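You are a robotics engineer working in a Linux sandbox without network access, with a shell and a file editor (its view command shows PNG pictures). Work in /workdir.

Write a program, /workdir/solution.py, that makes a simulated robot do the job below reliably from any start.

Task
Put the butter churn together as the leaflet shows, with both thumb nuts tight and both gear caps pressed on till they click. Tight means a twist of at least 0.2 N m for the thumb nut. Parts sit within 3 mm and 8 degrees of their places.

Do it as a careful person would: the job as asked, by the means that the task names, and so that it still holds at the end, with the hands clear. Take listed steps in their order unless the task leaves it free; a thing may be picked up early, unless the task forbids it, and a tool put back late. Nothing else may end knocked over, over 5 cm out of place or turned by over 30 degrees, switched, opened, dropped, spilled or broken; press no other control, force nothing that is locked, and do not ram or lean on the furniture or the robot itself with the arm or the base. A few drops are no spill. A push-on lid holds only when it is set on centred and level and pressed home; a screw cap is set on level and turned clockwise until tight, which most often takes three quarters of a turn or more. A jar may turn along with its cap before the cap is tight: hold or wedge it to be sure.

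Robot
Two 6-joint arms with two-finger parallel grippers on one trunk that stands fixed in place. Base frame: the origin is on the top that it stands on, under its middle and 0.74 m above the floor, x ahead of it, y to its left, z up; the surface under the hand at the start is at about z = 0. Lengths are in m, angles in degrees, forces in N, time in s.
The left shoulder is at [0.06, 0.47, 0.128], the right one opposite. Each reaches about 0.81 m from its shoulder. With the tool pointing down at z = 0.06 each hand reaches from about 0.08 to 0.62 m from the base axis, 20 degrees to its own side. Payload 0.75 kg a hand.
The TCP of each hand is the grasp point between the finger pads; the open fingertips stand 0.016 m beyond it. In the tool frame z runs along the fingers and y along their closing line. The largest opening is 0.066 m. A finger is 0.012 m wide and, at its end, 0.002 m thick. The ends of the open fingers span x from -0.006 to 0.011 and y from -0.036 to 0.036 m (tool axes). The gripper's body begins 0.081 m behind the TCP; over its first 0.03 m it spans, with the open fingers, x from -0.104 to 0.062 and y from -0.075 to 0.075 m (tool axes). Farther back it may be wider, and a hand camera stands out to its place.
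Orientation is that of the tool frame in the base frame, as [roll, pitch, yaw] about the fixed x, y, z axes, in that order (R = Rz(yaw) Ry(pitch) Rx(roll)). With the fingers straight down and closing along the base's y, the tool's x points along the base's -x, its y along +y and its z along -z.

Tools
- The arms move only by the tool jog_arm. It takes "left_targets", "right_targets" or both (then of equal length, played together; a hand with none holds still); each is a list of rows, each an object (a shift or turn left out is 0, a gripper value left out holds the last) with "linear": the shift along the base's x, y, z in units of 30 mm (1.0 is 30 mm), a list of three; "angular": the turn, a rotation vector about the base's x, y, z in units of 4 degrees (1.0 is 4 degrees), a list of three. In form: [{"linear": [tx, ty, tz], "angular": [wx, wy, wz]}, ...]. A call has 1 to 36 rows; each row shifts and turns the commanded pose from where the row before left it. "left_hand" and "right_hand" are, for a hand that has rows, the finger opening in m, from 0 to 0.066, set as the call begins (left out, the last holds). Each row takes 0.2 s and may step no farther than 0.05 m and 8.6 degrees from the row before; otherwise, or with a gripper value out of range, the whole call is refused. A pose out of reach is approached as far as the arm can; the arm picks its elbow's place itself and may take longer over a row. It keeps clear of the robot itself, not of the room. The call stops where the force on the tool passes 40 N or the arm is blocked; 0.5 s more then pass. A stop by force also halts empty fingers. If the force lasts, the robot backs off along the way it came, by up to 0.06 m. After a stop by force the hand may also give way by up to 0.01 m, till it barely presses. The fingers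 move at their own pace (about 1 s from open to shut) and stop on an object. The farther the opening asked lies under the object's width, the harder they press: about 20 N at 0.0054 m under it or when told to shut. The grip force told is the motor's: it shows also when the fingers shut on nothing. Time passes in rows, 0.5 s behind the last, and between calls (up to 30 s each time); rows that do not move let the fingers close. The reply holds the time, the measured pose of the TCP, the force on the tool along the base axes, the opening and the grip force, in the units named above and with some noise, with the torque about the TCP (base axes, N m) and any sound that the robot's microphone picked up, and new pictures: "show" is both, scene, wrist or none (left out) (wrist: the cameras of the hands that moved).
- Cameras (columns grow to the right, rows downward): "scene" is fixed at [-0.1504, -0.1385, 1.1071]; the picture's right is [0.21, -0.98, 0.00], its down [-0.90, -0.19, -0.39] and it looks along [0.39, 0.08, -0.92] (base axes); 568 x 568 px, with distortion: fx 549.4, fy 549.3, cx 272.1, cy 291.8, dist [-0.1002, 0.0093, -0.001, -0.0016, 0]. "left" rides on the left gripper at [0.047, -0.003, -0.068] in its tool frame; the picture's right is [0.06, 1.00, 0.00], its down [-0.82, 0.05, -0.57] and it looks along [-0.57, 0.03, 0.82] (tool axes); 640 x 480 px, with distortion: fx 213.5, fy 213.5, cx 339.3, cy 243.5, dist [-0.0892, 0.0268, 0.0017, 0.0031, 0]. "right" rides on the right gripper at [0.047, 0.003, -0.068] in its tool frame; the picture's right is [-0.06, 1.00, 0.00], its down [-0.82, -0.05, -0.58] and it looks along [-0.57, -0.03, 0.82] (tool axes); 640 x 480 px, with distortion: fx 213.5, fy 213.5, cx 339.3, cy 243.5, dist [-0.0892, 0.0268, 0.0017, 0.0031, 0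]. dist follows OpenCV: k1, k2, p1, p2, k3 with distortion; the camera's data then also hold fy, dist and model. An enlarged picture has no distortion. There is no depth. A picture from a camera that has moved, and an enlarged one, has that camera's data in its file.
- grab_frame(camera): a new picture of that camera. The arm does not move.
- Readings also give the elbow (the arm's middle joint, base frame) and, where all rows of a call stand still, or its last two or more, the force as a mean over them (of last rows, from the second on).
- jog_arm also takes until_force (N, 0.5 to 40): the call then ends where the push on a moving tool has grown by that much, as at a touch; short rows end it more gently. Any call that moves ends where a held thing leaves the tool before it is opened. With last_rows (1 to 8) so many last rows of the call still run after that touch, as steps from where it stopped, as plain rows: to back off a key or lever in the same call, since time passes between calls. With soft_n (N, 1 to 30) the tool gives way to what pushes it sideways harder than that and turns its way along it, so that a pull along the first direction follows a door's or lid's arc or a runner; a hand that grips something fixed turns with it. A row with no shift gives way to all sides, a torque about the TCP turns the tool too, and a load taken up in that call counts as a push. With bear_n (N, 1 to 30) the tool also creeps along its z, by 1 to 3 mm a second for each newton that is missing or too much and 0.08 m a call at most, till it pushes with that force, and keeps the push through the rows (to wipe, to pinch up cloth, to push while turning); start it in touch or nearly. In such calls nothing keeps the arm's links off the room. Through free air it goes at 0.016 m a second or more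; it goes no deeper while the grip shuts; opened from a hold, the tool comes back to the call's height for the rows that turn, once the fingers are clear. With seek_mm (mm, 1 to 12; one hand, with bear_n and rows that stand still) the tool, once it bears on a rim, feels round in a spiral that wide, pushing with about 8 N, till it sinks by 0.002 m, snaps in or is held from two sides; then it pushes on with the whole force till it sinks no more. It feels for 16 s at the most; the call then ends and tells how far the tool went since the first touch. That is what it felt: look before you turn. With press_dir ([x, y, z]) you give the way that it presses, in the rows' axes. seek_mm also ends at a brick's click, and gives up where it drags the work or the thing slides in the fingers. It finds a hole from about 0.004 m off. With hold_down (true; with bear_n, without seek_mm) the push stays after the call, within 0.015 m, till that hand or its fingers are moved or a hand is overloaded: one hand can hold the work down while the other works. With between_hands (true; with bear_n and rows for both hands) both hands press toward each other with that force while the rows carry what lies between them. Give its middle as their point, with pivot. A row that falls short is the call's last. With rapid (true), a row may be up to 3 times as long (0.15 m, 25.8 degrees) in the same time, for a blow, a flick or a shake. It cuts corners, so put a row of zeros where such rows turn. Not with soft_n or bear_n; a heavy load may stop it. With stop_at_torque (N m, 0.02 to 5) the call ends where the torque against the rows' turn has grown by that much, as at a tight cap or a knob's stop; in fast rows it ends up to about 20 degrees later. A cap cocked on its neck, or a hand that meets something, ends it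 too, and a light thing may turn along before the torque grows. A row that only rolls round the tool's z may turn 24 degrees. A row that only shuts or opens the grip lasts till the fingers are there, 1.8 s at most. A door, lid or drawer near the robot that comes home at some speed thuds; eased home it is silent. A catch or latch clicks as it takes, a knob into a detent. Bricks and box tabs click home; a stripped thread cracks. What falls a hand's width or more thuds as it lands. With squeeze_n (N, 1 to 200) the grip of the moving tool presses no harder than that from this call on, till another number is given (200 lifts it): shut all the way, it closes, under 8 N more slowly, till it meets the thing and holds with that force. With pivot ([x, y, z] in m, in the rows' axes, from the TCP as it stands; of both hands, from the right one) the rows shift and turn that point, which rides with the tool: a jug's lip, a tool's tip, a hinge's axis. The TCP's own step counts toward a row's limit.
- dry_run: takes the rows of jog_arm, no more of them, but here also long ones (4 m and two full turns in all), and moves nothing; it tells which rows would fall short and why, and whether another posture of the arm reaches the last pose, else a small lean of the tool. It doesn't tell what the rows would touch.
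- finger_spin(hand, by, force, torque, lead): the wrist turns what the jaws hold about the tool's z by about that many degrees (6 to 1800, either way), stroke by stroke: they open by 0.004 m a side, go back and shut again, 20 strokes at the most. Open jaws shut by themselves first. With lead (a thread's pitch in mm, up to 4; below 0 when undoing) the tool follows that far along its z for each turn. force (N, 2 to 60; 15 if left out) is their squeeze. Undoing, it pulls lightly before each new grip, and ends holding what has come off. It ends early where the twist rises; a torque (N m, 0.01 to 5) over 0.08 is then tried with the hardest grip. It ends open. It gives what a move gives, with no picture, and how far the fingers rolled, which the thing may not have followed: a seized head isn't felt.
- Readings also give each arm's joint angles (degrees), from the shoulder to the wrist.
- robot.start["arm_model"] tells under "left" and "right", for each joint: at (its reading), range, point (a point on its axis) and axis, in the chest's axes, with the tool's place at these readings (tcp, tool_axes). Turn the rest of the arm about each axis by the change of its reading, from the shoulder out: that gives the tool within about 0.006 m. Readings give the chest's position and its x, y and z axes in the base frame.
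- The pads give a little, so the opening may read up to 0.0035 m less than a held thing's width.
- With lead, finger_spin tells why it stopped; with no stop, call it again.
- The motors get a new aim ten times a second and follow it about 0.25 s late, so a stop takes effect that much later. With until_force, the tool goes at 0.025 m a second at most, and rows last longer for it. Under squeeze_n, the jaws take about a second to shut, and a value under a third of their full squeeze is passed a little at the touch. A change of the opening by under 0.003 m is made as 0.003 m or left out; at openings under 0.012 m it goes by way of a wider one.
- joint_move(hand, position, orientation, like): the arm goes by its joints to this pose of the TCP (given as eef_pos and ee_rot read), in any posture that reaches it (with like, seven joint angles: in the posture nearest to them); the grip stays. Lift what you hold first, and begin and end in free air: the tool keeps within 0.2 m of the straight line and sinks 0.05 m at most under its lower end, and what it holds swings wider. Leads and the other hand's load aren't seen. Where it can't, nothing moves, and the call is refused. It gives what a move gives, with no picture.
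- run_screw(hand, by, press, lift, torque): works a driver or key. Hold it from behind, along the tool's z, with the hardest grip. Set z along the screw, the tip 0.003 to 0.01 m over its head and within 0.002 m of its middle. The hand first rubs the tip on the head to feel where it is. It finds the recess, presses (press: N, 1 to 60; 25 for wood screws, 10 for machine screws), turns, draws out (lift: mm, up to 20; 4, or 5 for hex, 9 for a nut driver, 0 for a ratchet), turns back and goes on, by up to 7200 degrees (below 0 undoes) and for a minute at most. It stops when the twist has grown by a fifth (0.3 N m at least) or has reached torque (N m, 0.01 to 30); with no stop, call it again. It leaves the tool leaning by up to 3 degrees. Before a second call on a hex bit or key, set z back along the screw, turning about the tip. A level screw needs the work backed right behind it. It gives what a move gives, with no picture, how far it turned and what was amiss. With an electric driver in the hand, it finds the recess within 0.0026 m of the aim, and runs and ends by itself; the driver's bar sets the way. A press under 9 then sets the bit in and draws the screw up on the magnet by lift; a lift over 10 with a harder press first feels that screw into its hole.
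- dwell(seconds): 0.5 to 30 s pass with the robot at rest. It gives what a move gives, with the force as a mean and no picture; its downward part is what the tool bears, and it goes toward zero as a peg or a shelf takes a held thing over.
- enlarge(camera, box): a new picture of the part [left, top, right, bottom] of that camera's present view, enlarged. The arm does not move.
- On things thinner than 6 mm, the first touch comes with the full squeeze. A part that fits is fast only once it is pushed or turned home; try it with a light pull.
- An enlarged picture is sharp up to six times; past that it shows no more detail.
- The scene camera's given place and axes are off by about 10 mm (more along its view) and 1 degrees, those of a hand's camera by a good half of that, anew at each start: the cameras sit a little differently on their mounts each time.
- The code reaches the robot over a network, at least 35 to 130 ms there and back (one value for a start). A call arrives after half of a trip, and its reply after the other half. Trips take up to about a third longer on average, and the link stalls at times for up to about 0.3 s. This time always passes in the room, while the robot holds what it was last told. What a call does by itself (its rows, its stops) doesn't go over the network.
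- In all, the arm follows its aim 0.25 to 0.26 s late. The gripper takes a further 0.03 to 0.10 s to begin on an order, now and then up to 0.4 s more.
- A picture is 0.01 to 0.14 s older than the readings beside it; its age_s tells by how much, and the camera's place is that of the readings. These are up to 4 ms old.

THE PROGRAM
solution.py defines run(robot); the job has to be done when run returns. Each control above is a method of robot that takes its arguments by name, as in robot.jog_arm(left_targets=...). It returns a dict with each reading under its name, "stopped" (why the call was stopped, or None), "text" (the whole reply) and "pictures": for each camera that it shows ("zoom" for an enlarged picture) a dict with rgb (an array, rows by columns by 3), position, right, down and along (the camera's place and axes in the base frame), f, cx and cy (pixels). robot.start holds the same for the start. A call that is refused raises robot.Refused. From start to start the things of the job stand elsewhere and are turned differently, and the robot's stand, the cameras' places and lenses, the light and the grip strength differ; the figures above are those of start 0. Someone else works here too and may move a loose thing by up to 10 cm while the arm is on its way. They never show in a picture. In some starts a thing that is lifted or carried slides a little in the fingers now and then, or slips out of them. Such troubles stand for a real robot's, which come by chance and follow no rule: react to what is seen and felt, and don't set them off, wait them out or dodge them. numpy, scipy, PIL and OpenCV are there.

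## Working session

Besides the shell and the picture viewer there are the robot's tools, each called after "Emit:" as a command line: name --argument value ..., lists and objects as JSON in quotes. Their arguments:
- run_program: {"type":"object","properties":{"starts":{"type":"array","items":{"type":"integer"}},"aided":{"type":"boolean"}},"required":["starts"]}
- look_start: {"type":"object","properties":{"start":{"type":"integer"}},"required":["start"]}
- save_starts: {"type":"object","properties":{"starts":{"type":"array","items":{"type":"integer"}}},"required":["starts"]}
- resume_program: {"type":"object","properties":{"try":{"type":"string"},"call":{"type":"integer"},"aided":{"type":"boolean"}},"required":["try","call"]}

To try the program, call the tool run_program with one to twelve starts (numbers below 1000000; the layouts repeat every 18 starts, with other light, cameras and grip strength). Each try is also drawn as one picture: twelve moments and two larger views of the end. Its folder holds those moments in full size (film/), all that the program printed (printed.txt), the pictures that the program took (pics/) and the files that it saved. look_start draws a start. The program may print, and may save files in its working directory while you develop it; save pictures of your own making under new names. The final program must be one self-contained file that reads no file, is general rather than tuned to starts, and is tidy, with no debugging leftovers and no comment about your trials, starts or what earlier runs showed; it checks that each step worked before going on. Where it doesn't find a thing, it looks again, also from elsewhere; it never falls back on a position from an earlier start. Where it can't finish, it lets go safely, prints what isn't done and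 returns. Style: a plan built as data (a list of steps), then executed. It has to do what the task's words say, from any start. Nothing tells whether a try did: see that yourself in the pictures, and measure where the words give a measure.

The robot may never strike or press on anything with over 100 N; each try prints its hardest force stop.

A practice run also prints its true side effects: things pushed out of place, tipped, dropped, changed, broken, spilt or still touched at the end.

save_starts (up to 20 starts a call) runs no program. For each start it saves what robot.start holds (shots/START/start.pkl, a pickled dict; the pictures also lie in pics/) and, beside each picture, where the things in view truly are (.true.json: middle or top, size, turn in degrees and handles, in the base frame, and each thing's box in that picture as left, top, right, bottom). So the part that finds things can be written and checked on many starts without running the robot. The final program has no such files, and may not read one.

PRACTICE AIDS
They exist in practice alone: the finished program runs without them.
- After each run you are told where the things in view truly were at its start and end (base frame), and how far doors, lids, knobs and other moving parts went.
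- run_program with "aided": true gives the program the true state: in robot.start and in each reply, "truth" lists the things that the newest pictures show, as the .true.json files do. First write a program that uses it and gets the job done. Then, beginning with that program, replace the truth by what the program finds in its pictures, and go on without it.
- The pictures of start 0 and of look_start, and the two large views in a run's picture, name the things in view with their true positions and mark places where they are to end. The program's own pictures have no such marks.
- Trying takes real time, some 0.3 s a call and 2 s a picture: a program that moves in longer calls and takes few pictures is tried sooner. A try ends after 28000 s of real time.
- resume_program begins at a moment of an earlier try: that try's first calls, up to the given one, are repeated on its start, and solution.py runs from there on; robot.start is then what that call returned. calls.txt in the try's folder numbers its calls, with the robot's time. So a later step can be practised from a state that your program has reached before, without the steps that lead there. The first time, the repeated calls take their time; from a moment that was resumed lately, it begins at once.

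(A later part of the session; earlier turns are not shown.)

```bash
cd /workdir && cat src/00_head.py src/40_arm.py
```

```text
"""Assembles the butter churn as its leaflet shows.

Lengths are in mm and poses are 4 x 4 matrices. Every part has an edge model that is fitted to
enlarged pictures of the hand cameras: where it lies, how it sits in the fingers and whether it
has gone home. The job itself is the list PLAN at the end of the file.
"""
from contextlib import suppress
from copy import copy
from dataclasses import dataclass
from functools import lru_cache, partial
from itertools import combinations, islice, product

import cv2
import numpy as np
from scipy.spatial import ConvexHull
from scipy.spatial.transform import Rotation

cv2.setNumThreads(1)


class Setback(Exception):
    """Something did not go as planned, and the step has to be begun anew."""


class Lost(Setback):
    """A thing is not where it was thought to be, so the table has to be searched again."""


class Doubt(Setback):
    """A fastening looks right, but the hand has not felt or heard that it holds."""


# ---------------------------------------------------------------- poses

X, Y, Z = np.eye(3)


def unit(v):
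    v = np.asarray(v, float)
    return v / np.maximum(np.linalg.norm(v, axis=-1, keepdims=True), 1e-12)


def limited(v, length):
    return unit(v) * min(np.linalg.norm(v), length)


def rotation(vector):
    """The rotation matrix of a rotation vector in radians."""
    return cv2.Rodrigues(np.asarray(vector, float))[0]


def rotation_vector(matrix):
    return Rotation.from_matrix(matrix[:3, :3]).as_rotvec()


def pose(position=(0, 0, 0), axes=None):
    result = np.eye(4)
    result[:3, 3] = position
    if axes is not None:
        result[:3, :3] = axes[:3, :3]
    return result


def shift(x=0.0, y=0.0, z=0.0):
    return pose((x, y, z))


def turn(axis, degrees):
    return pose(axes=rotation(unit(axis) * np.radians(degrees)))


def inverse(frame):
    return np.linalg.inv(frame)


def apply(frame, points):
    return np.asarray(points, float) @ frame[:3, :3].T + frame[:3, 3]


def moved(frame, step):
    """The frame after a step (shift, rotation vector) in its own axes."""
    return frame @ pose(step[:3], rotation(step[3:]))


def difference(frame, other):
    """The step in the frame's own axes that leads to the other frame."""
    relative = inverse(frame) @ other
    return np.r_[relative[:3, 3], rotation_vector(relative)]


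def angle_between(a, b):
    return np.degrees(np.arccos(np.clip(unit(a) @ unit(b), -1, 1)))


def swing(a, b):
    """The smallest turn that takes direction a to direction b."""
    axis = np.cross(a, b)
    return turn(axis if np.linalg.norm(axis) > 1e-9 else X, angle_between(a, b))


def heading(frame):
    return np.degrees(np.arctan2(frame[1, 0] - frame[0, 1], frame[0, 0] + frame[1, 1]))


def wrapped(degrees, period=360.0):
    return (degrees + period / 2) % period - period / 2


def polar(radius, degrees):
    angle = np.radians(degrees)
    return np.stack(np.broadcast_arrays(radius * np.cos(angle), radius * np.sin(angle)), -1)


# ---------------------------------------------------------------- arms

ELBOW_ROOM = 566


class Linkage:
    """An arm's geometry. Its six angles, in degrees, are waist, shoulder and elbow, then roll,
    pitch and spin of the wrist; all are zero when the arm points straight ahead."""

    TOOL = pose(axes=np.array([[0, 0, 1.0], [0, 1, 0], [-1, 0, 0]]))

    def __init__(self, model, chest_height):
        points = np.array(model["point"]) * 1000
        tcp = np.array(model["tcp"]) * 1000
        self.shoulder = points[1] + chest_height * Z
        self.upper, self.fore, self.hand = np.linalg.norm(np.diff([*points[[1, 3, 5]], tcp], axis=0), axis=1)
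        start = self.angles(pose(tcp + chest_height * Z, np.array(model["tool_axes"]).T))
        real = [0, 1, 3, 4, 5, 6]
        self.limits = np.array(model["range"])[real]
        self.limits[1:3] += (start - np.array(model["at"])[real])[1:3, None]
        self.limits[4, 1] -= 5

    def frames(self, angles):
        """The frames of upper arm, forearm and tool."""
        upper = pose(self.shoulder) @ turn(Z, angles[0]) @ turn(Y, angles[1])
        fore = upper @ shift(x=self.upper) @ turn(Y, angles[2]) @ turn(X, angles[3])
        wrist = fore @ shift(x=self.fore) @ turn(Y, angles[4]) @ turn(X, angles[5])
        return upper, fore, wrist @ shift(x=self.hand) @ self.TOOL

    def tool(self, angles):
        return self.frames(angles)[2]

    def angles(self, tool):
        x, y, z = tool[:3, 3] - self.hand * tool[:3, 2] - self.shoulder
        bend = np.arccos(np.clip((x * x + y * y + z * z - self.upper ** 2 - self.fore ** 2)
                                 / (2 * self.upper * self.fore), -1, 1))
        rise = np.arctan2(z, np.hypot(x, y)) + np.arctan2(self.fore * np.sin(bend), self.upper + self.fore * np.cos(bend))
        waist = np.arctan2(y, x)
        rest = (rotation(waist * Z) @ rotation((bend - rise) * Y)).T @ tool[:3, :3] @ self.TOOL[:3, :3].T
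        return np.degrees([waist, -rise, bend, np.arctan2(rest[1, 0], -rest[2, 0]),
                           np.arccos(np.clip(rest[0, 0], -1, 1)), np.arctan2(rest[0, 1], rest[0, 2])])

    def slack(self, angles):
        """About how many degrees the arm is from a joint's end, from full stretch, from a straight
        wrist, and from an elbow that sticks out over the table's end."""
        elbow = self.shoulder[1] + self.upper * np.cos(np.radians(angles[1])) * np.sin(np.radians(angles[0]))
        return min(np.min(angles - self.limits[:, 0]), np.min(self.limits[:, 1] - angles),
                   (angles[2] - 20) / 2, angles[4] - 12, 100 - abs(angles[3]), (ELBOW_ROOM - abs(elbow)) / 4)


class Arm:
    """One arm with its hand camera. Poses are true ones unless they are called readings; `aim` is
    the direction that the fingers are told to have."""

    SAG = 1.35

    def __init__(self, robot, name):
        self.robot, self.name = robot, name
        self.linkage = Linkage(robot.start["arm_model"][name], round(1000 * robot.start["chest position"][2]))
        self.offsets = np.zeros(6)
        self.flange = np.eye(4)
        self.lens = View(robot.start["pictures"][name])
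        self.clicks = 0
        self.note(robot.start)
        self.mount = self.told_mount = inverse(self.reading) @ self.lens.frame
        self.mount_score = 0.0
        self.aim = self.unsagged()
        self.jaws = self.opening
        self.load = None

    def note(self, reply):
        position, angles, force = (np.array(reply[f"{self.name}_{key}"]) for key in ("eef_pos", "ee_rot", "wrist_force"))
        self.reading = pose(1000 * position, Rotation.from_euler("xyz", angles, degrees=True).as_matrix())
        self.force = force
        self.opening = 1000 * reply[f"{self.name}_opening"]
        return self.listen(reply)

    def listen(self, reply):
        heard = [line for line in reply["text"].splitlines() if line.startswith("heard")]
        self.clicks += any("click" in line or "snap" in line for line in heard)
        return reply

    def unsagged(self):
        """The direction that the fingers would have if the joints did not give under the arm's weight."""
        hinge = np.cross(Z, self.reading[:3, 3] - self.linkage.shoulder)
        return apply(turn(hinge, -self.SAG), self.reading[:3, 2])

    def unload(self):
        if self.load:
            self.load.place = self.tool @ self.load.grip
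            self.load.grip = self.load = None

    def true(self, reading):
        return self.linkage.tool(self.linkage.angles(reading) + self.offsets) @ self.flange

    def angles(self, tool):
        """The angles that the motors read when the tool truly is at that pose."""
        return self.linkage.angles(tool @ inverse(self.flange)) - self.offsets

    def told(self, tool):
        return self.linkage.tool(self.angles(tool))

    @property
    def tool(self):
        return self.true(self.reading)

    def slack(self, tool):
        return self.linkage.slack(self.angles(tool))

    def reaches(self, tool):
        """Whether the arm can take that pose; close to its own base the robot is asked, with a margin."""
        slack = self.slack(tool)
        if slack < 2 or self.angles(tool)[2] < 130:
            return slack >= 2
        inward = unit((self.linkage.shoulder - tool[:3, 3]) * [1, 1, 0])
        here, there = self.linkage.angles(self.reading), self.angles(pose(10 * inward - 6 * Z) @ tool)
        stops = [self.linkage.tool(here + share * (there - here)) for share in np.linspace(0, 1, 7)]
        steps = [change(*pair) for pair in zip(stops, stops[1:])]
        return "fall short" not in self.robot.dry_run(**{f"{self.name}_targets": as_rows(steps)})["text"]

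    def raised(self, tool, height, inward=0.0):
        """That pose at least so high, and drawn toward the shoulder as asked or as reach demands."""
        home = (self.linkage.shoulder - tool[:3, 3]) * [1, 1, 0]
        inward = min(inward, max(np.linalg.norm(home) - 220, 0))
        for extra in range(0, 200, 10):
            result = pose(max(height - tool[2, 3], 0) * Z + (inward + extra) * unit(home)) @ tool
            if self.slack(result) > min(3, self.slack(tool) - 0.01):
                return result
        return tool

    def sweep(self, first, last):
        """Joint angles from first to last, in steps that a row can take."""
        shares = np.linspace(0, 1, 7)
        tools = [self.linkage.tool(first + share * (last - first)) for share in shares]
        count = int(6 * max(max(gap(a, b) / 36, twist(a, b) / 7.5) for a, b in zip(tools, tools[1:]))) + 1
        return [first + (last - first) * (i + 1) / count for i in range(count)]

    def play(self, steps, jaws=None, **options):
        """Moves the command by the steps, one for each row: a shift and a rotation vector in base
        axes. Tells whether the rows were ended by the twist that was asked for."""
        if jaws is not None:
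            self.jaws = float(np.clip(jaws, 0, 66))
            options[f"{self.name}_hand"] = self.jaws / 1000
        for batch in np.split(np.array(steps), range(36, len(steps), 36)):
            reply = self.note(self.robot.jog_arm(**{f"{self.name}_targets": as_rows(batch)}, **options))
            if reply["stopped"] or "out of reach" in reply["text"]:
                return self.ended_early(reply["stopped"] or "")
            for step in batch:
                self.aim = rotation(step[3:]) @ self.aim
        return False

    def ended_early(self, reason):
        self.aim = self.unsagged()
        twisted, slipped = "the torque grew" in reason, "left the tool" in reason
        if slipped and self.load:
            self.unload()
            raise Lost(f"a part slipped out of the {self.name} hand")
        if reason and not twisted and not slipped:
            raise Setback(f"the {self.name} arm was stopped: {reason}")
        return twisted

    def follow(self, readings, jaws=None):
        self.play([change(*pair) for pair in zip([self.reading] + readings, readings)], jaws)

    def go(self, goal, stride):
        """Moves straight toward the goal, by as much as the tool is short of it."""
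        self.follow(between(self.reading, self.told(goal), stride))

    def nudge(self, way, spin=(0, 0, 0)):
        self.play([np.r_[limited(way, 40), limited(spin, np.radians(5))]])

    def relax(self):
        """Takes back the sideways pull that was needed to overcome the joints' friction."""
        self.nudge(limited(0.5 * self.force * [1, 1, 0], 3.5))

    def settle(self, goal, within):
        """Works the tool through the joints' friction to a goal close by."""
        for _ in range(8):
            if gap(self.tool, goal) > within:
                self.nudge(*np.split(0.8 * change(self.tool, goal), 2))
        self.relax()

    def back_off(self):
        """Takes a push away, till the tool begins to rise."""
        height = self.reading[2, 3]
        for _ in range(12):
            if self.reading[2, 3] < height + 3:
                self.nudge(10 * Z)

    @property
    def spin(self):
        return self.linkage.angles(self.reading)[5]

    def roll(self, degrees, stride, sinking=0.0, **options):
        """Turns the hand about its own axis, clockwise as seen from the wrist, and lowers it meanwhile."""
        count = int(abs(degrees) / stride) + 1
        return self.play([np.r_[-sinking * Z, self.aim * np.radians(degrees)] / count] * count, **options)

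    def hold(self, rows, **options):
        self.play(np.zeros((rows, 6)), **options)

    def grip(self, jaws):
        """Opens or shuts the fingers and waits for them."""
        self.hold(2 + int(abs(jaws - self.opening) / 15), jaws=jaws)

    def picture(self, around=None, radius=0.0):
        """A new picture, if asked enlarged to a ball round that point."""
        if around is None:
            picture = self.listen(self.robot.grab_frame(camera=self.name))["pictures"][self.name]
        else:
            self.lens.frame = self.tool @ self.mount
            half = np.clip(radius * self.lens.scale(around), 40, 230) * np.array([4 / 3, 1])
            size = np.array([self.lens.width, self.lens.height])
            middle = np.clip(self.lens.project(around), half, size - half)
            box = np.r_[middle - half, middle + half].round().astype(int).tolist()
            picture = self.listen(self.robot.enlarge(camera=self.name, box=box))["pictures"]["zoom"]
        view = View(picture)
        view.arm, view.reading = self, view.frame @ inverse(self.told_mount)
        view.screens = self.screens(self.posed(view).tool)
        return view

    def survey_picture(self):
        """A new picture of the whole view, with the fingers marked on it."""
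        view = self.picture()
        view.cover(fingers(round(self.opening)), view.tool)
        view.screens = view.screens[len(fingers(0)):]
        return view

    def screens(self, tool):
        """What rides with the hand and hides things from its camera."""
        load = [(self.load.kind.shape, tool @ self.load.grip)] if self.load else []
        return [(finger, tool) for finger in fingers(round(self.opening))] + load

    def foreseen(self, tool):
        """The camera's view from that pose, without a picture."""
        view = copy(self.lens)
        view.frame, view.screens = tool @ self.mount, self.screens(tool)
        return view

    def posed(self, view):
        view.tool = self.true(view.reading)
        view.frame = view.tool @ self.mount
        return view


def as_rows(steps):
    return [{"linear": (step[:3] / 30).tolist(), "angular": (np.degrees(step[3:]) / 4).tolist()} for step in np.array(steps)]


def gap(first, second):
    return np.linalg.norm(first[:3, 3] - second[:3, 3])


def twist(first, second):
    """The angle of the turn from one pose to another."""
    return np.degrees(np.linalg.norm(change(first, second)[3:]))


def change(start, end):
    """The shift and the rotation vector, in base axes, from one pose to another."""
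    return np.r_[end[:3, 3] - start[:3, 3], rotation_vector(end[:3, :3] @ start[:3, :3].T)]


def between(start, end, stride):
    """Poses along the straight way, the end included."""
    way, spin = np.split(change(start, end), 2)
    count = int(max(gap(start, end) / stride, twist(start, end) / 7)) + 1
    return [pose(start[:3, 3] + share * way, rotation(share * spin) @ start[:3, :3])
            for share in np.arange(1, count + 1) / count]


def upright(position, azimuth=0.0, lean=0.0):
    """A tool pose with the fingers down. The camera looks toward the azimuth; a lean tips the
    fingers that way too."""
    return pose(position) @ turn(Z, azimuth) @ turn(Y, 180 - lean)
```

```bash
cd /workdir && cat src/80_hands.py src/90_job.py
```

```text
# ---------------------------------------------------------------- taking and setting down

class Descent:
    """Lowers a tool on the plumb line through its goal. The arm is soft, so it has met something
    when it falls behind its command and reads more than the force of its own friction."""

    def __init__(self, arm, goal):
        self.arm, self.goal = arm, goal
        self.behind = self.friction = 0.0

    @property
    def height(self):
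        return self.arm.tool[2, 3] - self.goal[2, 3]

    @property
    def astray(self):
        return np.linalg.norm(self.arm.tool[:2, 3] - self.goal[:2, 3])

    @property
    def push(self):
        return self.arm.force[2] - self.friction

    def step(self, down, steering):
        before, miss = self.height, change(self.arm.tool, self.goal)
        self.arm.nudge(np.r_[steering * miss[:2], -down], 0.5 * miss[3:] * (steering > 0))
        self.behind = max(0.0, self.behind + down - (before - self.height))
        if before - self.height > 0.7 * down > 1:
            self.friction = np.clip(self.arm.force[2], 0, 6)

    def approach(self, height, within):
        """Comes down through free air to that height, and at most `within` mm off the line."""
        for retreat in (10, 10, 0):
            for _ in range(16):
                room = self.height - height
                if room < 1.5 and self.astray < within or room < -1:
                    break
                self.step(np.clip(room / (1.5 if self.astray < within else 3), 0, 10), 0.6)
            self.behind = 0.0
            if self.astray < within or not retreat:
                return self.arm.relax()
            self.arm.nudge(retreat * Z)

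    def sink(self, height, stride=3.0, patience=8.0):
        """Goes on down to that height; False if something stops the tool first."""
        while self.height > height + 0.4:
            if self.push > patience or self.behind > (patience if self.push > 2 else 12):
                return False
            self.step(np.clip(self.height - height + 0.5, 1.5, stride), 0.5 * (self.push < 2.5))
            self.behind *= 0.9
        return True

    def wiggle(self, point, degrees):
        """Turns to and fro about the plumb line through that point, and keeps the push meanwhile."""
        arm, before = self.arm, self.height
        arm.follow([arm.told(pose(point) @ turn(Z, degrees * np.sin(phase)) @ pose(-point) @ arm.tool)
                    for phase in np.linspace(0, 2 * np.pi, 21)[1:]])
        self.behind = max(0.0, self.behind - (before - self.height))

    def ease(self, extra=0.0):
        self.arm.nudge((self.behind + extra) * Z)
        self.behind = 0.0


def headroom(thing):
    """How far above its grip the tool has to be for the fingertips to clear the part."""
    return apply(thing.place, thing.kind.hull.corners)[:, 2].max() + 8 - apply(thing.place, thing.kind.grip)[2]


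def overlooking(point):
    return [upright(point, azimuth, lean) for azimuth in range(-180, 180, 20) for lean in (0, 20, 40)]


def look_at(scene, thing, way):
    """Looks closely at a loose part, if there is a way to take it then from above that grip."""
    if way.arm:
        arm, hover = way.arm, shift(z=headroom(thing) + 20) @ thing.place @ inverse(way.grip)
    else:
        arm, hover = Planner(scene, thing).best_pose(overlooking(thing.middle + (thing.kind.size + 45) * Z), 0, 66)
    scene.travel(arm, hover, 66)
    measure_loose(scene, arm, thing, hover)


def lift_clear(scene, arm):
    """Lifts the held part straight up, off any guide that it may be on."""
    thing = arm.load
    corners, obstacles = apply(arm.tool @ thing.grip, thing.kind.hull.corners), scene.obstacles()
    below = np.linalg.norm(obstacles[:, :2] - corners[:, :2].mean(0), axis=1) < thing.kind.radius
    rise = np.max(obstacles[below, 2], initial=0) + 15 - corners[:, 2].min()
    arm.go(shift(z=np.clip(rise, 20, 140)) @ arm.tool, 8)


def take(scene, thing, way):
    """Pinches the part and lifts it."""
    arm, tool, rise = way.arm, thing.place @ inverse(way.grip), headroom(thing)
    scene.misses.append((thing.kind, arm, tool))
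    scene.travel(arm, shift(z=rise + 16) @ tool, way.jaws)
    thing.seen_by = None
    descent = Descent(arm, tool)
    descent.approach(rise, 1.5)
    if not descent.sink(-0.2, 6) and descent.height > 2.5:
        raise Setback(f"the fingers met something beside the {thing.kind.name}")
    descent.ease()
    thing.origin, thing.grip, arm.load = thing.place, inverse(arm.tool) @ thing.place, thing
    arm.grip(0)
    if not measure_load(arm):
        let_go(arm, arm.tool[2, 3] + rise + 16)
        raise Setback(f"the {thing.kind.name} cannot be made out in the fingers")
    lift_clear(scene, arm)


def let_go(arm, height):
    """Opens the fingers a little and draws them straight up to that height."""
    width = arm.load.kind.width if arm.load else arm.opening
    arm.unload()
    arm.grip(width + 8)
    arm.go(shift(z=max(height - arm.tool[2, 3], 10)) @ arm.tool, 12)


def set_down(scene, arm, end, within=np.inf):
    """Sets the held part down and lets go; False if it is stopped more than `within` mm too high."""
    scene.travel(arm, shift(z=42) @ end @ inverse(arm.load.grip))
    for offset in ((0, 0), *polar(2, np.arange(4) * 90)):
        measure_load(arm)
        descent = Descent(arm, shift(*offset) @ end @ inverse(arm.load.grip))
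        descent.approach(24, 1.2)
        descent.sink(6, 4)
        descent.sink(-8, patience=5)
        if descent.height < within:
            descent.ease()
            let_go(arm, arm.tool[2, 3] + 35)
            return True
        descent.ease(16)
    return False


def set_down_at_once(arm):
    """Lowers the held part where the hand is, till it rests on something, and lets go."""
    descent = Descent(arm, shift(z=-arm.tool[2, 3]) @ arm.tool)
    descent.sink(0, 5)
    descent.ease()
    let_go(arm, arm.tool[2, 3] + 40)


def put_aside(scene, arm, seat):
    """Puts the held part back where it stood or, if it did not stand or has slid, on a bare spot."""
    lift_clear(scene, arm)
    thing, place = arm.load, seat.place(scene)
    planner, home = Planner(scene, thing), thing.origin
    stood = angle_between(home[:3, 2], Z) < 8 and home[2, 3] < PLATE_TOP + 5
    if not (stood and planner.best_end(arm, thing.grip, [(0, home, 30)])[0] < np.inf and set_down(scene, arm, home, 9)):
        options = (planner.best_end(arm, thing.grip, planner.ends_anyhow(spot, place, thing.grip)) for spot in planner.spots(place))
        set_down(scene, arm, next((end for cost, end in options if cost < np.inf and arm.reaches(end @ inverse(thing.grip))), home))


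def fetch(scene, seat):
    """Takes a part for that seat in a grip that suits it, setting it down on the way where that
    helps. Gives the arm that holds it."""
    place = seat.place(scene)
    thing = min(scene.loose(seat.kind), key=lambda thing: gap(thing.place, place) + 1000 * thing.tries)
    thing.tries += 1
    for _ in range(14):
        way = Planner(scene, thing).plan(seat)
        if thing.seen_by is None or way.arm not in (thing.seen_by, None):
            look_at(scene, thing, way)
        elif way.arm:
            take(scene, thing, way)
            if way.direct:
                return way.arm
            set_down(scene, way.arm, way.end)
            scene.misses.pop()
        else:
            break
    thing.seen_by = None
    raise Setback(f"no hand can bring the {thing.kind.name} to its place")


# ---------------------------------------------------------------- the job

@dataclass(eq=False)
class Step:
    words: str
    action: object
    seat: Seat


LEFT_POST, RIGHT_POST = (Seat(NUT, STAND, (x, 0, LID_LEVEL + LID_THICKNESS - 0.8), 18.5, proud=9) for x in (-POST_SPAN, POST_SPAN))
SHAFT_PIN = Seat(CAP, SHAFT, (0, 0, 122), 8, proud=7)
AXLE_PIN = Seat(CAP, LID, (*AXLE, 28), 8, proud=7)

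PLAN = [
    Step("stand the shaft in the jar's bearing", put_on, Seat(SHAFT, STAND, (0, 0, BEARING_TOP - 20), 20)),
    Step("slide a paddle onto the shaft", put_on, Seat(PADDLE, SHAFT, (0, 0, 24), 106, drop=28)),
    Step("slide the spacer onto the shaft", put_on, Seat(SPACER, SHAFT, (0, 0, 46), 84, drop=24)),
    Step("slide the other paddle onto the shaft", put_on, Seat(PADDLE, SHAFT, (0, 0, 60), 70, drop=12)),
    Step("set the lid onto the posts", put_on, Seat(LID, STAND, (0, 0, LID_LEVEL), 24.5)),
    Step("set a thumb nut onto the left post", put_on, LEFT_POST),
    Step("tighten the left thumb nut", tighten, LEFT_POST),
    Step("set the other thumb nut onto the right post", put_on, RIGHT_POST),
    Step("tighten the right thumb nut", tighten, RIGHT_POST),
    Step("slide the bushing into the lid", put_on, Seat(BUSHING, SHAFT, (0, 0, 92.2), 37.8)),
    Step("set the small gear onto the shaft", put_on, Seat(GEAR, SHAFT, (0, 0, 108.6), 21.4)),
    Step("set the crank wheel onto the lid's axle", put_on, Seat(WHEEL, LID, (*AXLE, BOSS_TOP), 22.8)),
    Step("set a gear cap onto the shaft", put_on, SHAFT_PIN),
    Step("press the shaft's cap home", press, SHAFT_PIN),
    Step("set the other gear cap onto the axle", put_on, AXLE_PIN),
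    Step("press the axle's cap home", press, AXLE_PIN),
]
DOUBTS_FOR_A_STEP, SETBACKS_FOR_A_STEP, SETBACKS_IN_ALL = 3, 8, 24


def free_hands(scene, seat):
    """Sets down what a hand holds, and draws a hand that is at work up and away."""
    for arm in scene.arms:
        if arm.load:
            put_aside(scene, arm, seat)
        elif scene.travel_room(arm, arm.tool, scene.obstacles()) < 12:
            let_go(arm, arm.tool[2, 3] + 40)


def open_steps(scene, done):
    """The steps still to do; a part that has come off has to be put on again."""
    return [step for step in PLAN if step not in done or step.seat not in scene.seated]


def run(robot):
    scene, done, setbacks, lost = Scene(robot), [], [], True
    while steps := open_steps(scene, done):
        step = steps[0]
        if setbacks.count(step) >= SETBACKS_FOR_A_STEP or len(setbacks) >= SETBACKS_IN_ALL:
            break
        try:
            free_hands(scene, step.seat)
            if lost:
                survey(scene, [seat.kind for seat in {later.seat for later in steps} - {*scene.seated}])
            lost = False
            step.action(scene, step.seat)
            done.append(step)
            print(f"done: {step.words}")
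        except (Setback, robot.Refused) as trouble:
            print(f"setback ({step.words}): {trouble}")
            setbacks.append(step)
            lost = lost or isinstance(trouble, Lost)
            if isinstance(trouble, Doubt) and setbacks.count(step) >= DOUBTS_FOR_A_STEP:
                done.append(step)
                print(f"not proven: {step.words}")
    finish(scene, steps)


def finish(scene, steps):
    """Empties and parks the hands, and tells what is not done."""
    for attempt in range(5):
        with suppress(Setback, scene.robot.Refused):
            for arm in scene.arms:
                if arm.load and attempt >= 2:
                    set_down_at_once(arm)
            free_hands(scene, (steps or PLAN)[0].seat)
            for arm in scene.arms:
                scene.park(arm)
            break
    for step in steps:
        print(f"not done: {step.words}")
```

```bash
cd /workdir && cat src/30_parts.py src/60_scene.py
```

```text
# ---------------------------------------------------------------- the gripper and the things

FINGER_EDGE = [(15.19, 14.67, -14), (9.15, 1.49, 16), (9.15, -0.08, 16), (-0.85, -0.08, 16), (-11.43, 2.89, -14)]
FINGER = [(16, (-0.85, 9.15), (-0.08, 1.49)), (-14, (-11.43, 15.19), (2.89, 14.67)), (-36, (-20, 20), (5, 25)),
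          (-50, (-28, 30), (6, 29)), (-78, (-28, 30), (6, 29))]
GRIPPER_BODY = [Hull([*product((-24, 24), (-77, 77), [-76]), *product((-35, 35), (-77, 77), [-100, -114])]),
                Hull(product((24, 64), (-13, 13), (-100, -68))),
                Hull(product((-118, -35), (-24, 24), (-148, -99))),
                Hull(product((-38, 38), (-38, 38), (-225, -112)))]
PAD, FINGERTIP = np.array([3, 0, 13]), np.array([4.15, 0, 16])
ARM_LINK = Hull(product((-20, 320), (-35, 35), (-35, 35)))


def finger_points(points, opening):
    return [(np.array(points) + Y * opening / 2) * [1, side, 1] for side in (1, -1)]


@lru_cache(maxsize=None)
def fingers(opening):
    levels = [list(product(xs, ys, [z])) for z, xs, ys in FINGER]
    return [Hull(points) for part in (levels[:3], levels[2:]) for points in finger_points(sum(part, []), opening)]


def finger_edges(opening):
    left, right = finger_points(FINGER_EDGE, opening)
    return Shape(1.0).wire(left).wire(right)


BOARD_HEIGHT = 12.0
BOARD_SIZES = {"dasher board": (260, 240), "lid board": (260, 280)}
BOARDS = {name: Shape(5).prism([rectangle(*size)], 0, BOARD_HEIGHT, 2) for name, size in BOARD_SIZES.items()}
HOLDER, HOLDER_FLOOR = (-85, 75), 16.0
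HOLDER_SHAPE = Shape(3).turned([(16, BOARD_HEIGHT), (16, 36)], [(5, HOLDER_FLOOR), (5, 36)], at=HOLDER)

PLATE_SIZE, PLATE_TOP, BEARING_TOP, JAR_TOP, STUD_TOP, POST_SPAN = (200, 140), 17.5, 46.0, 119.2, 144.5, 78.0
LID_LEVEL, LID_THICKNESS, KNOB, AXLE, BOSS_TOP = 121.5, 6.5, (0, -43), (0, 55), 15.3


def stand_shape():
    bearing = Shape(1.5).turned([(12, 24, 0, 0.3), (12, BEARING_TOP, 0.3)], [(4.9, 24), (4.9, BEARING_TOP)])
    post = Shape(2).turned([(9, PLATE_TOP), (9, 22.5), (5.4, 22.5), (5.4, JAR_TOP), (2.8, JAR_TOP), (2.8, STUD_TOP, 0.8)])
    jar = Shape(5).turned([(59.8, PLATE_TOP), (59.8, JAR_TOP)], [(56, 24), (56, JAR_TOP)], solid=False)
    return (Shape(5).prism([rectangle(*PLATE_SIZE)], 0, PLATE_TOP, 2.5).joined(bearing, weight=2).joined(jar, weight=0.4)
            .joined(post, shift(POST_SPAN)).joined(post, shift(-POST_SPAN)))


def shaft_shape():
    return (Shape(1.5).turned([(4, 0, 1.5), (4, 20), (10.5, 20), (10.5, 24)]).prism([rectangle(7.9, 7.9)], 24, 85)
            .turned([(4, 85), (4, 108.6, 0.5)]).prism([rectangle(5.3, 5.3)], 108.6, 122).turned([(2.2, 122), (2.2, 130, 1.5)]))


def paddle_shape():
    shape = Shape(2.5).prism([polar(12.1, np.arange(24) * 15), rectangle(8.7, 8.7)[::-1]], 0, 22)
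    for quarter in range(4):
        shape = shape.joined(Shape(2.5).prism([rectangle(38, 7) + [27, 0]], 0, 22, 1), turn(Z, 90 * quarter))
    return shape


def spacer_shape():
    return Shape(1.5).turned([(11.4, 0, 0, 0), (12, 0.6), (12, 13.4), (11.4, 14, 0, 0.3)], [(6.2, 0), (6.2, 13), (7.2, 14)])


def lid_shape():
    top = LID_THICKNESS
    shape = Shape(3).turned([(63.25, 0), (63.25, top, 0.7)], [(8.5, 0), (8.5, top - 0.8), (9.3, top)])
    for x in (77.5, -77.5):
        ear = Shape(2).turned([(13.25, 0), (13.25, top, 0.5)], [(3.7, 0), (3.7, top - 1), (4.7, top)], at=(x, 0))
        shape = shape.joined(ear.prism([rectangle(14, 22.75) + [x - np.sign(x) * 14, 0]], 0, top - 0.3))
    knob = Shape(2).turned([(10, top), (10, top + 8, 0, 0), (11, top + 8, 0, 0), (11, 29.5, 3)], at=KNOB)
    axle = Shape(1).turned([(8, top), (8, BOSS_TOP), (4.9, BOSS_TOP), (4.9, 28, 1), (2.2, 28), (2.2, 36, 1)], at=AXLE)
    return shape.joined(knob).joined(axle)


def nut_shape():
    body, face = (polar(np.tile([radius, radius - 0.85], 24), np.arange(48) * 7.5) for radius in (13.6, 13.05))
    return (Shape(1.5).prism([body], 4.2, 13.35, upright=False, weight=0.7, gap=rectangle(10, 10))
            .prism([face], 13.35, 14, upright=False, foot=0, gap=rectangle(10, 10))
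            .turned([(8.5, 0, 0.5), (8.5, 4.2, 0, 0), (7.5, 4.2, 0, 0), (7.5, 14, 0, 0)], [(3.45, 0), (3.45, 13), (4.45, 14)]))


def bushing_shape():
    return Shape(1.5).turned([(8, 0, 0.5), (8, 8.5, 0, 0), (12.5, 8.5), (12.5, 15.5), (12, 16, 0, 0.3)],
                             [(4.3, 0), (4.3, 15.3), (5, 16)])


def wheel_shape():
    teeth = toothed(32, [(37.2, 1.97), (40, 1.66), (42.35, 0.65)])
    disc = Shape(2.5).prism([teeth, polar(5.3, -np.arange(24) * 15)], 0, 12, upright=False)
    handle = Shape(2).turned([(5.5, 12), (5.5, 17, 0, 0), (8.5, 20, 2), (9.1, 46, 4)], at=(27.5, 0))
    return handle.joined(disc, turn(Z, 360 / 64))


def gear_shape():
    teeth = toothed(12, [(12.2, 1.93), (15.08, 1.54), (17.27, 0.62)])
    return Shape(1.5).prism([teeth, rectangle(5.94, 5.94)[::-1]], 0, 12, upright=False)


def gear_hole_shape():
    shape = Shape(0.5).prism([rectangle(24, 24), rectangle(5.94, 5.94)[::-1]], 0, 12, upright=False)
    shape.edges = shape.edges[np.linalg.norm(shape.edges[:, :2], axis=1) < 6]
    return shape


def cap_shape():
    groove = [(8.5, 8.15, 0, 0.6), (8.25, 8.55, 0, 0), (8.5, 8.95, 0, 0.6)]
    bore = [(3.5, 0, 0, 0.5), (2.3, 1), (2.3, 9, 0, 0), (0, 9, 0, 0), (0, 13.9, 0, 0)]
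    return Shape(1.0).turned([(8.5, 0, 0.5), *groove, (8.5, 10.85), (5, 13.9)], bore)


@dataclass(eq=False)
class Kind:
    """A kind of part, with its origin under its middle.

    It fits the same after a turn by `period` degrees (0: any turn), its finest pattern repeats after
    `ripple` degrees, and it may be found tipped by up to `tumble` degrees (90: both faces are alike).
    It is pinched at `grip`, where it is `width` wide, from one of the `azimuths`, and it goes on
    its guide by its `holes`.
    """

    name: str
    shape: Shape
    hue: str = "wood"
    period: float = 0
    ripple: float = 0
    tumble: float = 180
    grip: tuple = (0, 0, 7)
    width: float = 0
    azimuths: tuple = tuple(range(0, 360, 15))
    holes: tuple = ((0, 0),)

    def __post_init__(self):
        self.balls = self.shape.balls()
        rims = self.shape.edges[self.shape.edges[:, 6:12].any(1)]
        points, roundings = rims[:, :3], rims[:, 12:13]
        self.height = np.max(points[:, 2:] + roundings)
        self.radius = np.linalg.norm(points[:, :2], axis=1).max()
        self.middle = self.height / 2 * Z
        self.size = np.hypot(self.radius, self.height / 2)
        directions = unit(list(product((-2, -1, 0, 1, 2), (-2, -1, 0, 1, 2), (-2, 0, 2))))
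        farthest = np.argmax(points @ directions.T + roundings, 0)
        self.hull = Hull(points[farthest] + roundings[farthest] * directions)

    def turned(self, axes):
        """The part after that turn about its middle."""
        return pose(self.middle) @ axes @ pose(-self.middle)

    def alike(self, place, reference):
        """Of the places that look the same as that one, the nearest to the reference."""
        if self.tumble == 90 and place[:3, 2] @ reference[:3, 2] < 0:
            place = place @ self.turned(turn(X, 180))
        spin, step = heading(inverse(place) @ reference), self.period or self.ripple
        return place @ turn(Z, step * round(spin / step) if step else spin)


STAND = Kind("stand", stand_shape(), period=180, ripple=180)
STAND.balls = np.vstack([STAND.balls, [(*polar(58.3, angle), z, 2) for angle in range(0, 360, 8) for z in (45, 70, 95)]])
SHAFT = Kind("shaft", shaft_shape(), period=90, ripple=90, grip=(0, 0, 102), width=8)
PADDLE = Kind("paddle", paddle_shape(), period=90, ripple=90, tumble=90, grip=(0, 0, 17), width=24.2, azimuths=(45, 135, 225, 315))
SPACER = Kind("spacer", spacer_shape(), "blue", tumble=90, width=24)
LID = Kind("lid", lid_shape(), "red", period=360, ripple=360, tumble=20, grip=(*KNOB, 18), width=22,
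           azimuths=(240, 255, 270, 285, 300), holes=((POST_SPAN, 0), (-POST_SPAN, 0)))
NUT = Kind("thumb nut", nut_shape(), "brass", ripple=15, grip=(0, 0, 6), width=26.5)
BUSHING = Kind("bushing", bushing_shape(), "white", grip=(0, 0, 13), width=25)
WHEEL = Kind("crank wheel", wheel_shape(), "white", period=360, ripple=11.25, tumble=20, grip=(27.5, 0, 30), width=18,
             azimuths=tuple(range(-90, 105, 15)))
GEAR = Kind("small gear", gear_shape(), "brass", period=90, ripple=30, tumble=90, grip=(0, 0, 6.5), width=33.5,
            azimuths=tuple(range(15, 360, 30)))
CAP = Kind("gear cap", cap_shape(), "green", grip=(0, 0, 6.5), width=17)
GEAR_HOLE = gear_hole_shape()
LOOKALIKES = (NUT, GEAR, BUSHING)


# ---------------------------------------------------------------- the table and the ways over it

@dataclass(eq=False)
class Thing:
    """A part. While an arm holds it, `grip` is its pose in that arm's tool frame and `origin` where it
    lay. It is `seen_by` the arm that has measured it since it was last touched, and `fitted` once
    it has been seen on its seat. A cap has `clicked` once it was heard to go home."""

    kind: Kind
    place: np.ndarray
    grip: np.ndarray = None
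    origin: np.ndarray = None
    fitted: bool = False
    clicked: bool = False
    seen_by: Arm = None
    tries: int = 0

    @property
    def middle(self):
        return apply(self.place, self.kind.middle)

    @property
    def tilt(self):
        return angle_between(self.place[:3, 2], Z)


def placed(frame, balls):
    return np.c_[apply(frame, balls[:, :3]), balls[:, 3]]


BOARD_BALLS = {name: shape.balls() for name, shape in BOARDS.items()}
BOARD_BALLS["dasher board"] = np.vstack([BOARD_BALLS["dasher board"], HOLDER_SHAPE.balls()])
LEAFLET_BALLS = np.array([(0.454 * up + 6, y, 0.891 * up, 8) for up in range(0, 300, 14) for y in range(-210, 211, 15)])
ROBOT_BALLS = np.array([(0, 0, z, 60 if z < 60 else 35) for z in range(0, 500, 20)]
                       + [(60 + x, side * 470 + y, z, 10) for side in (1, -1) for radius, z in ((98, 10), (60, 45), (60, 70))
                          for x, y in polar(radius, np.arange(0, 360, 8))])


class Scene:
    """What is known of the table: the fixed things, the parts and the arms."""

    def __init__(self, robot):
        self.robot = robot
        self.arms = [Arm(robot, "left"), Arm(robot, "right")]
        self.boards = {}
        self.clutter = np.zeros((0, 4))
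        self.things = []
        self.seated = {}
        self.false_hints = []
        self.misses = []
        self.surveys = 0

    def fitted(self, kind=None):
        return [thing for thing in self.things if thing.fitted and kind in (None, thing.kind)]

    def loose(self, kind):
        return [thing for thing in self.things if thing.kind is kind and thing not in self.seated.values()]

    def doubt(self, kind, arm, tool):
        """A cost for a grip that is like those that have failed."""
        return 4 * sum((other, hand) == (kind, arm) and twist(tried, tool) < 28 for other, hand, tried in self.misses)

    def letdowns(self, kind, point):
        """How often a close look has found no such part at that point."""
        return sum(other is kind and np.linalg.norm(hint - point) < 15 for other, hint in self.false_hints)

    def homeward(self, point):
        """The level direction from the point to the nearer shoulder."""
        return unit(min(((arm.linkage.shoulder - point) * [1, 1, 0] for arm in self.arms), key=np.linalg.norm))

    def obstacles(self, *without):
        balls = [ROBOT_BALLS, self.clutter] + [placed(place, BOARD_BALLS[name]) for name, place in self.boards.items()]
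        return np.vstack(balls + [placed(thing.place, thing.kind.balls) for thing in self.things
                                  if thing.grip is None and thing not in without])

    def ground(self, points):
        """The height of the table, board or plate under the points."""
        heights = np.zeros(np.shape(points)[:-1])
        slabs = [(place, BOARD_SIZES[name], BOARD_HEIGHT) for name, place in self.boards.items()]
        for place, size, top in slabs + [(stand.place, PLATE_SIZE, PLATE_TOP) for stand in self.fitted(STAND)]:
            heights[np.all(np.abs(apply(inverse(place), points)[..., :2]) < np.array(size) / 2, -1)] = top
        return heights

    def rested(self, kind, place):
        """That place raised or lowered till the part touches the ground, if it is near the ground."""
        points = apply(place, kind.balls[:, :3])
        height = np.min(points[:, 2] - kind.balls[:, 3] * (kind is SHAFT) - self.ground(points))
        return shift(z=-height * (height < 12)) @ place

    def room(self, hulls, frame, obstacles):
        """How far those solids are from the nearest obstacle or from the ground."""
        corners = apply(frame, np.vstack([hull.corners for hull in hulls]))
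        near = obstacles[np.all((obstacles[:, :3] > corners.min(0) - 70) & (obstacles[:, :3] < corners.max(0) + 70), 1)]
        local = apply(inverse(frame), near[:, :3])
        return min(np.min(corners[:, 2] - self.ground(corners)),
                   *(np.min(hull.distance(local) - near[:, 3], initial=40) for hull in hulls))

    def body_room(self, arm, tool, obstacles):
        upper, fore, _ = arm.linkage.frames(arm.angles(tool))
        tall = obstacles[obstacles[:, 2] > 90]
        return min(self.room(GRIPPER_BODY, tool, obstacles), *(self.room([ARM_LINK], link, tall) for link in (upper, fore)))

    def travel_room(self, arm, tool, obstacles):
        rooms = [self.body_room(arm, tool, obstacles), self.room(fingers(round(max(arm.opening, arm.jaws))), tool, obstacles)]
        rooms += [self.room([arm.load.kind.hull], tool @ arm.load.grip, obstacles)] if arm.load else []
        return min(rooms)

    def route(self, arm, goal):
        """The lowest way to the goal that keeps clear of everything, as legs of joint angles."""
        obstacles = self.obstacles()
        ends = [arm.tool, goal]
        rooms = [self.travel_room(arm, end, obstacles) for end in ends]
        best, best_margin = None, -np.inf
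        heights = 0, 80, 120, 160, 200, 240, 280, 310
        for height, inward, ahead in (*product(heights, (0, 90), [0]), *product(heights, [0], [270])):
            high = [arm.raised(shift(max(ahead - end[0, 3], 0) * (ahead > 0)) @ end, height, inward) for end in ends]
            stops = [arm.angles(end) for end in (ends[0], *high, goal)]
            legs = [arm.sweep(first, last) for first, last in zip(stops, stops[1:]) if np.abs(last - first).max() > 0.01]
            margin = np.inf
            for angles in sum(legs, []):
                tool = arm.linkage.tool(angles + arm.offsets)
                needed = min(25, *(room + 0.2 * gap(tool, end) - 2 for room, end in zip(rooms, ends)))
                margin = min(margin, (self.travel_room(arm, tool, obstacles) - needed) / max(needed, 8))
                if margin < min(best_margin, 0):
                    break
            if margin > best_margin:
                best, best_margin = legs, margin
            if margin >= 0:
                break
        if best_margin < -1:
            raise Setback(f"the {arm.name} arm has no free way")
        return best

    def travel(self, arm, goal, jaws=None):
        """Takes the arm to the goal, once the other arm is out of the way."""
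        self.park(self.arms[arm is self.arms[0]])
        self.move(arm, goal, jaws)

    def move(self, arm, goal, jaws=None):
        if jaws is not None:
            arm.jaws = jaws
        for _ in range(3):
            arm.follow([arm.linkage.tool(angles) for leg in self.route(arm, goal) for angles in leg + leg[-1:]] or [arm.reading], jaws)
            if gap(arm.tool, goal) < 25 and twist(arm.tool, goal) < 8:
                return
        raise Setback(f"the {arm.name} arm did not get where it was going")

    def park(self, arm):
        goal = upright((240, np.sign(arm.linkage.shoulder[1]) * 540, 260))
        if gap(arm.tool, goal) > 30:
            self.move(arm, goal, 66)
```

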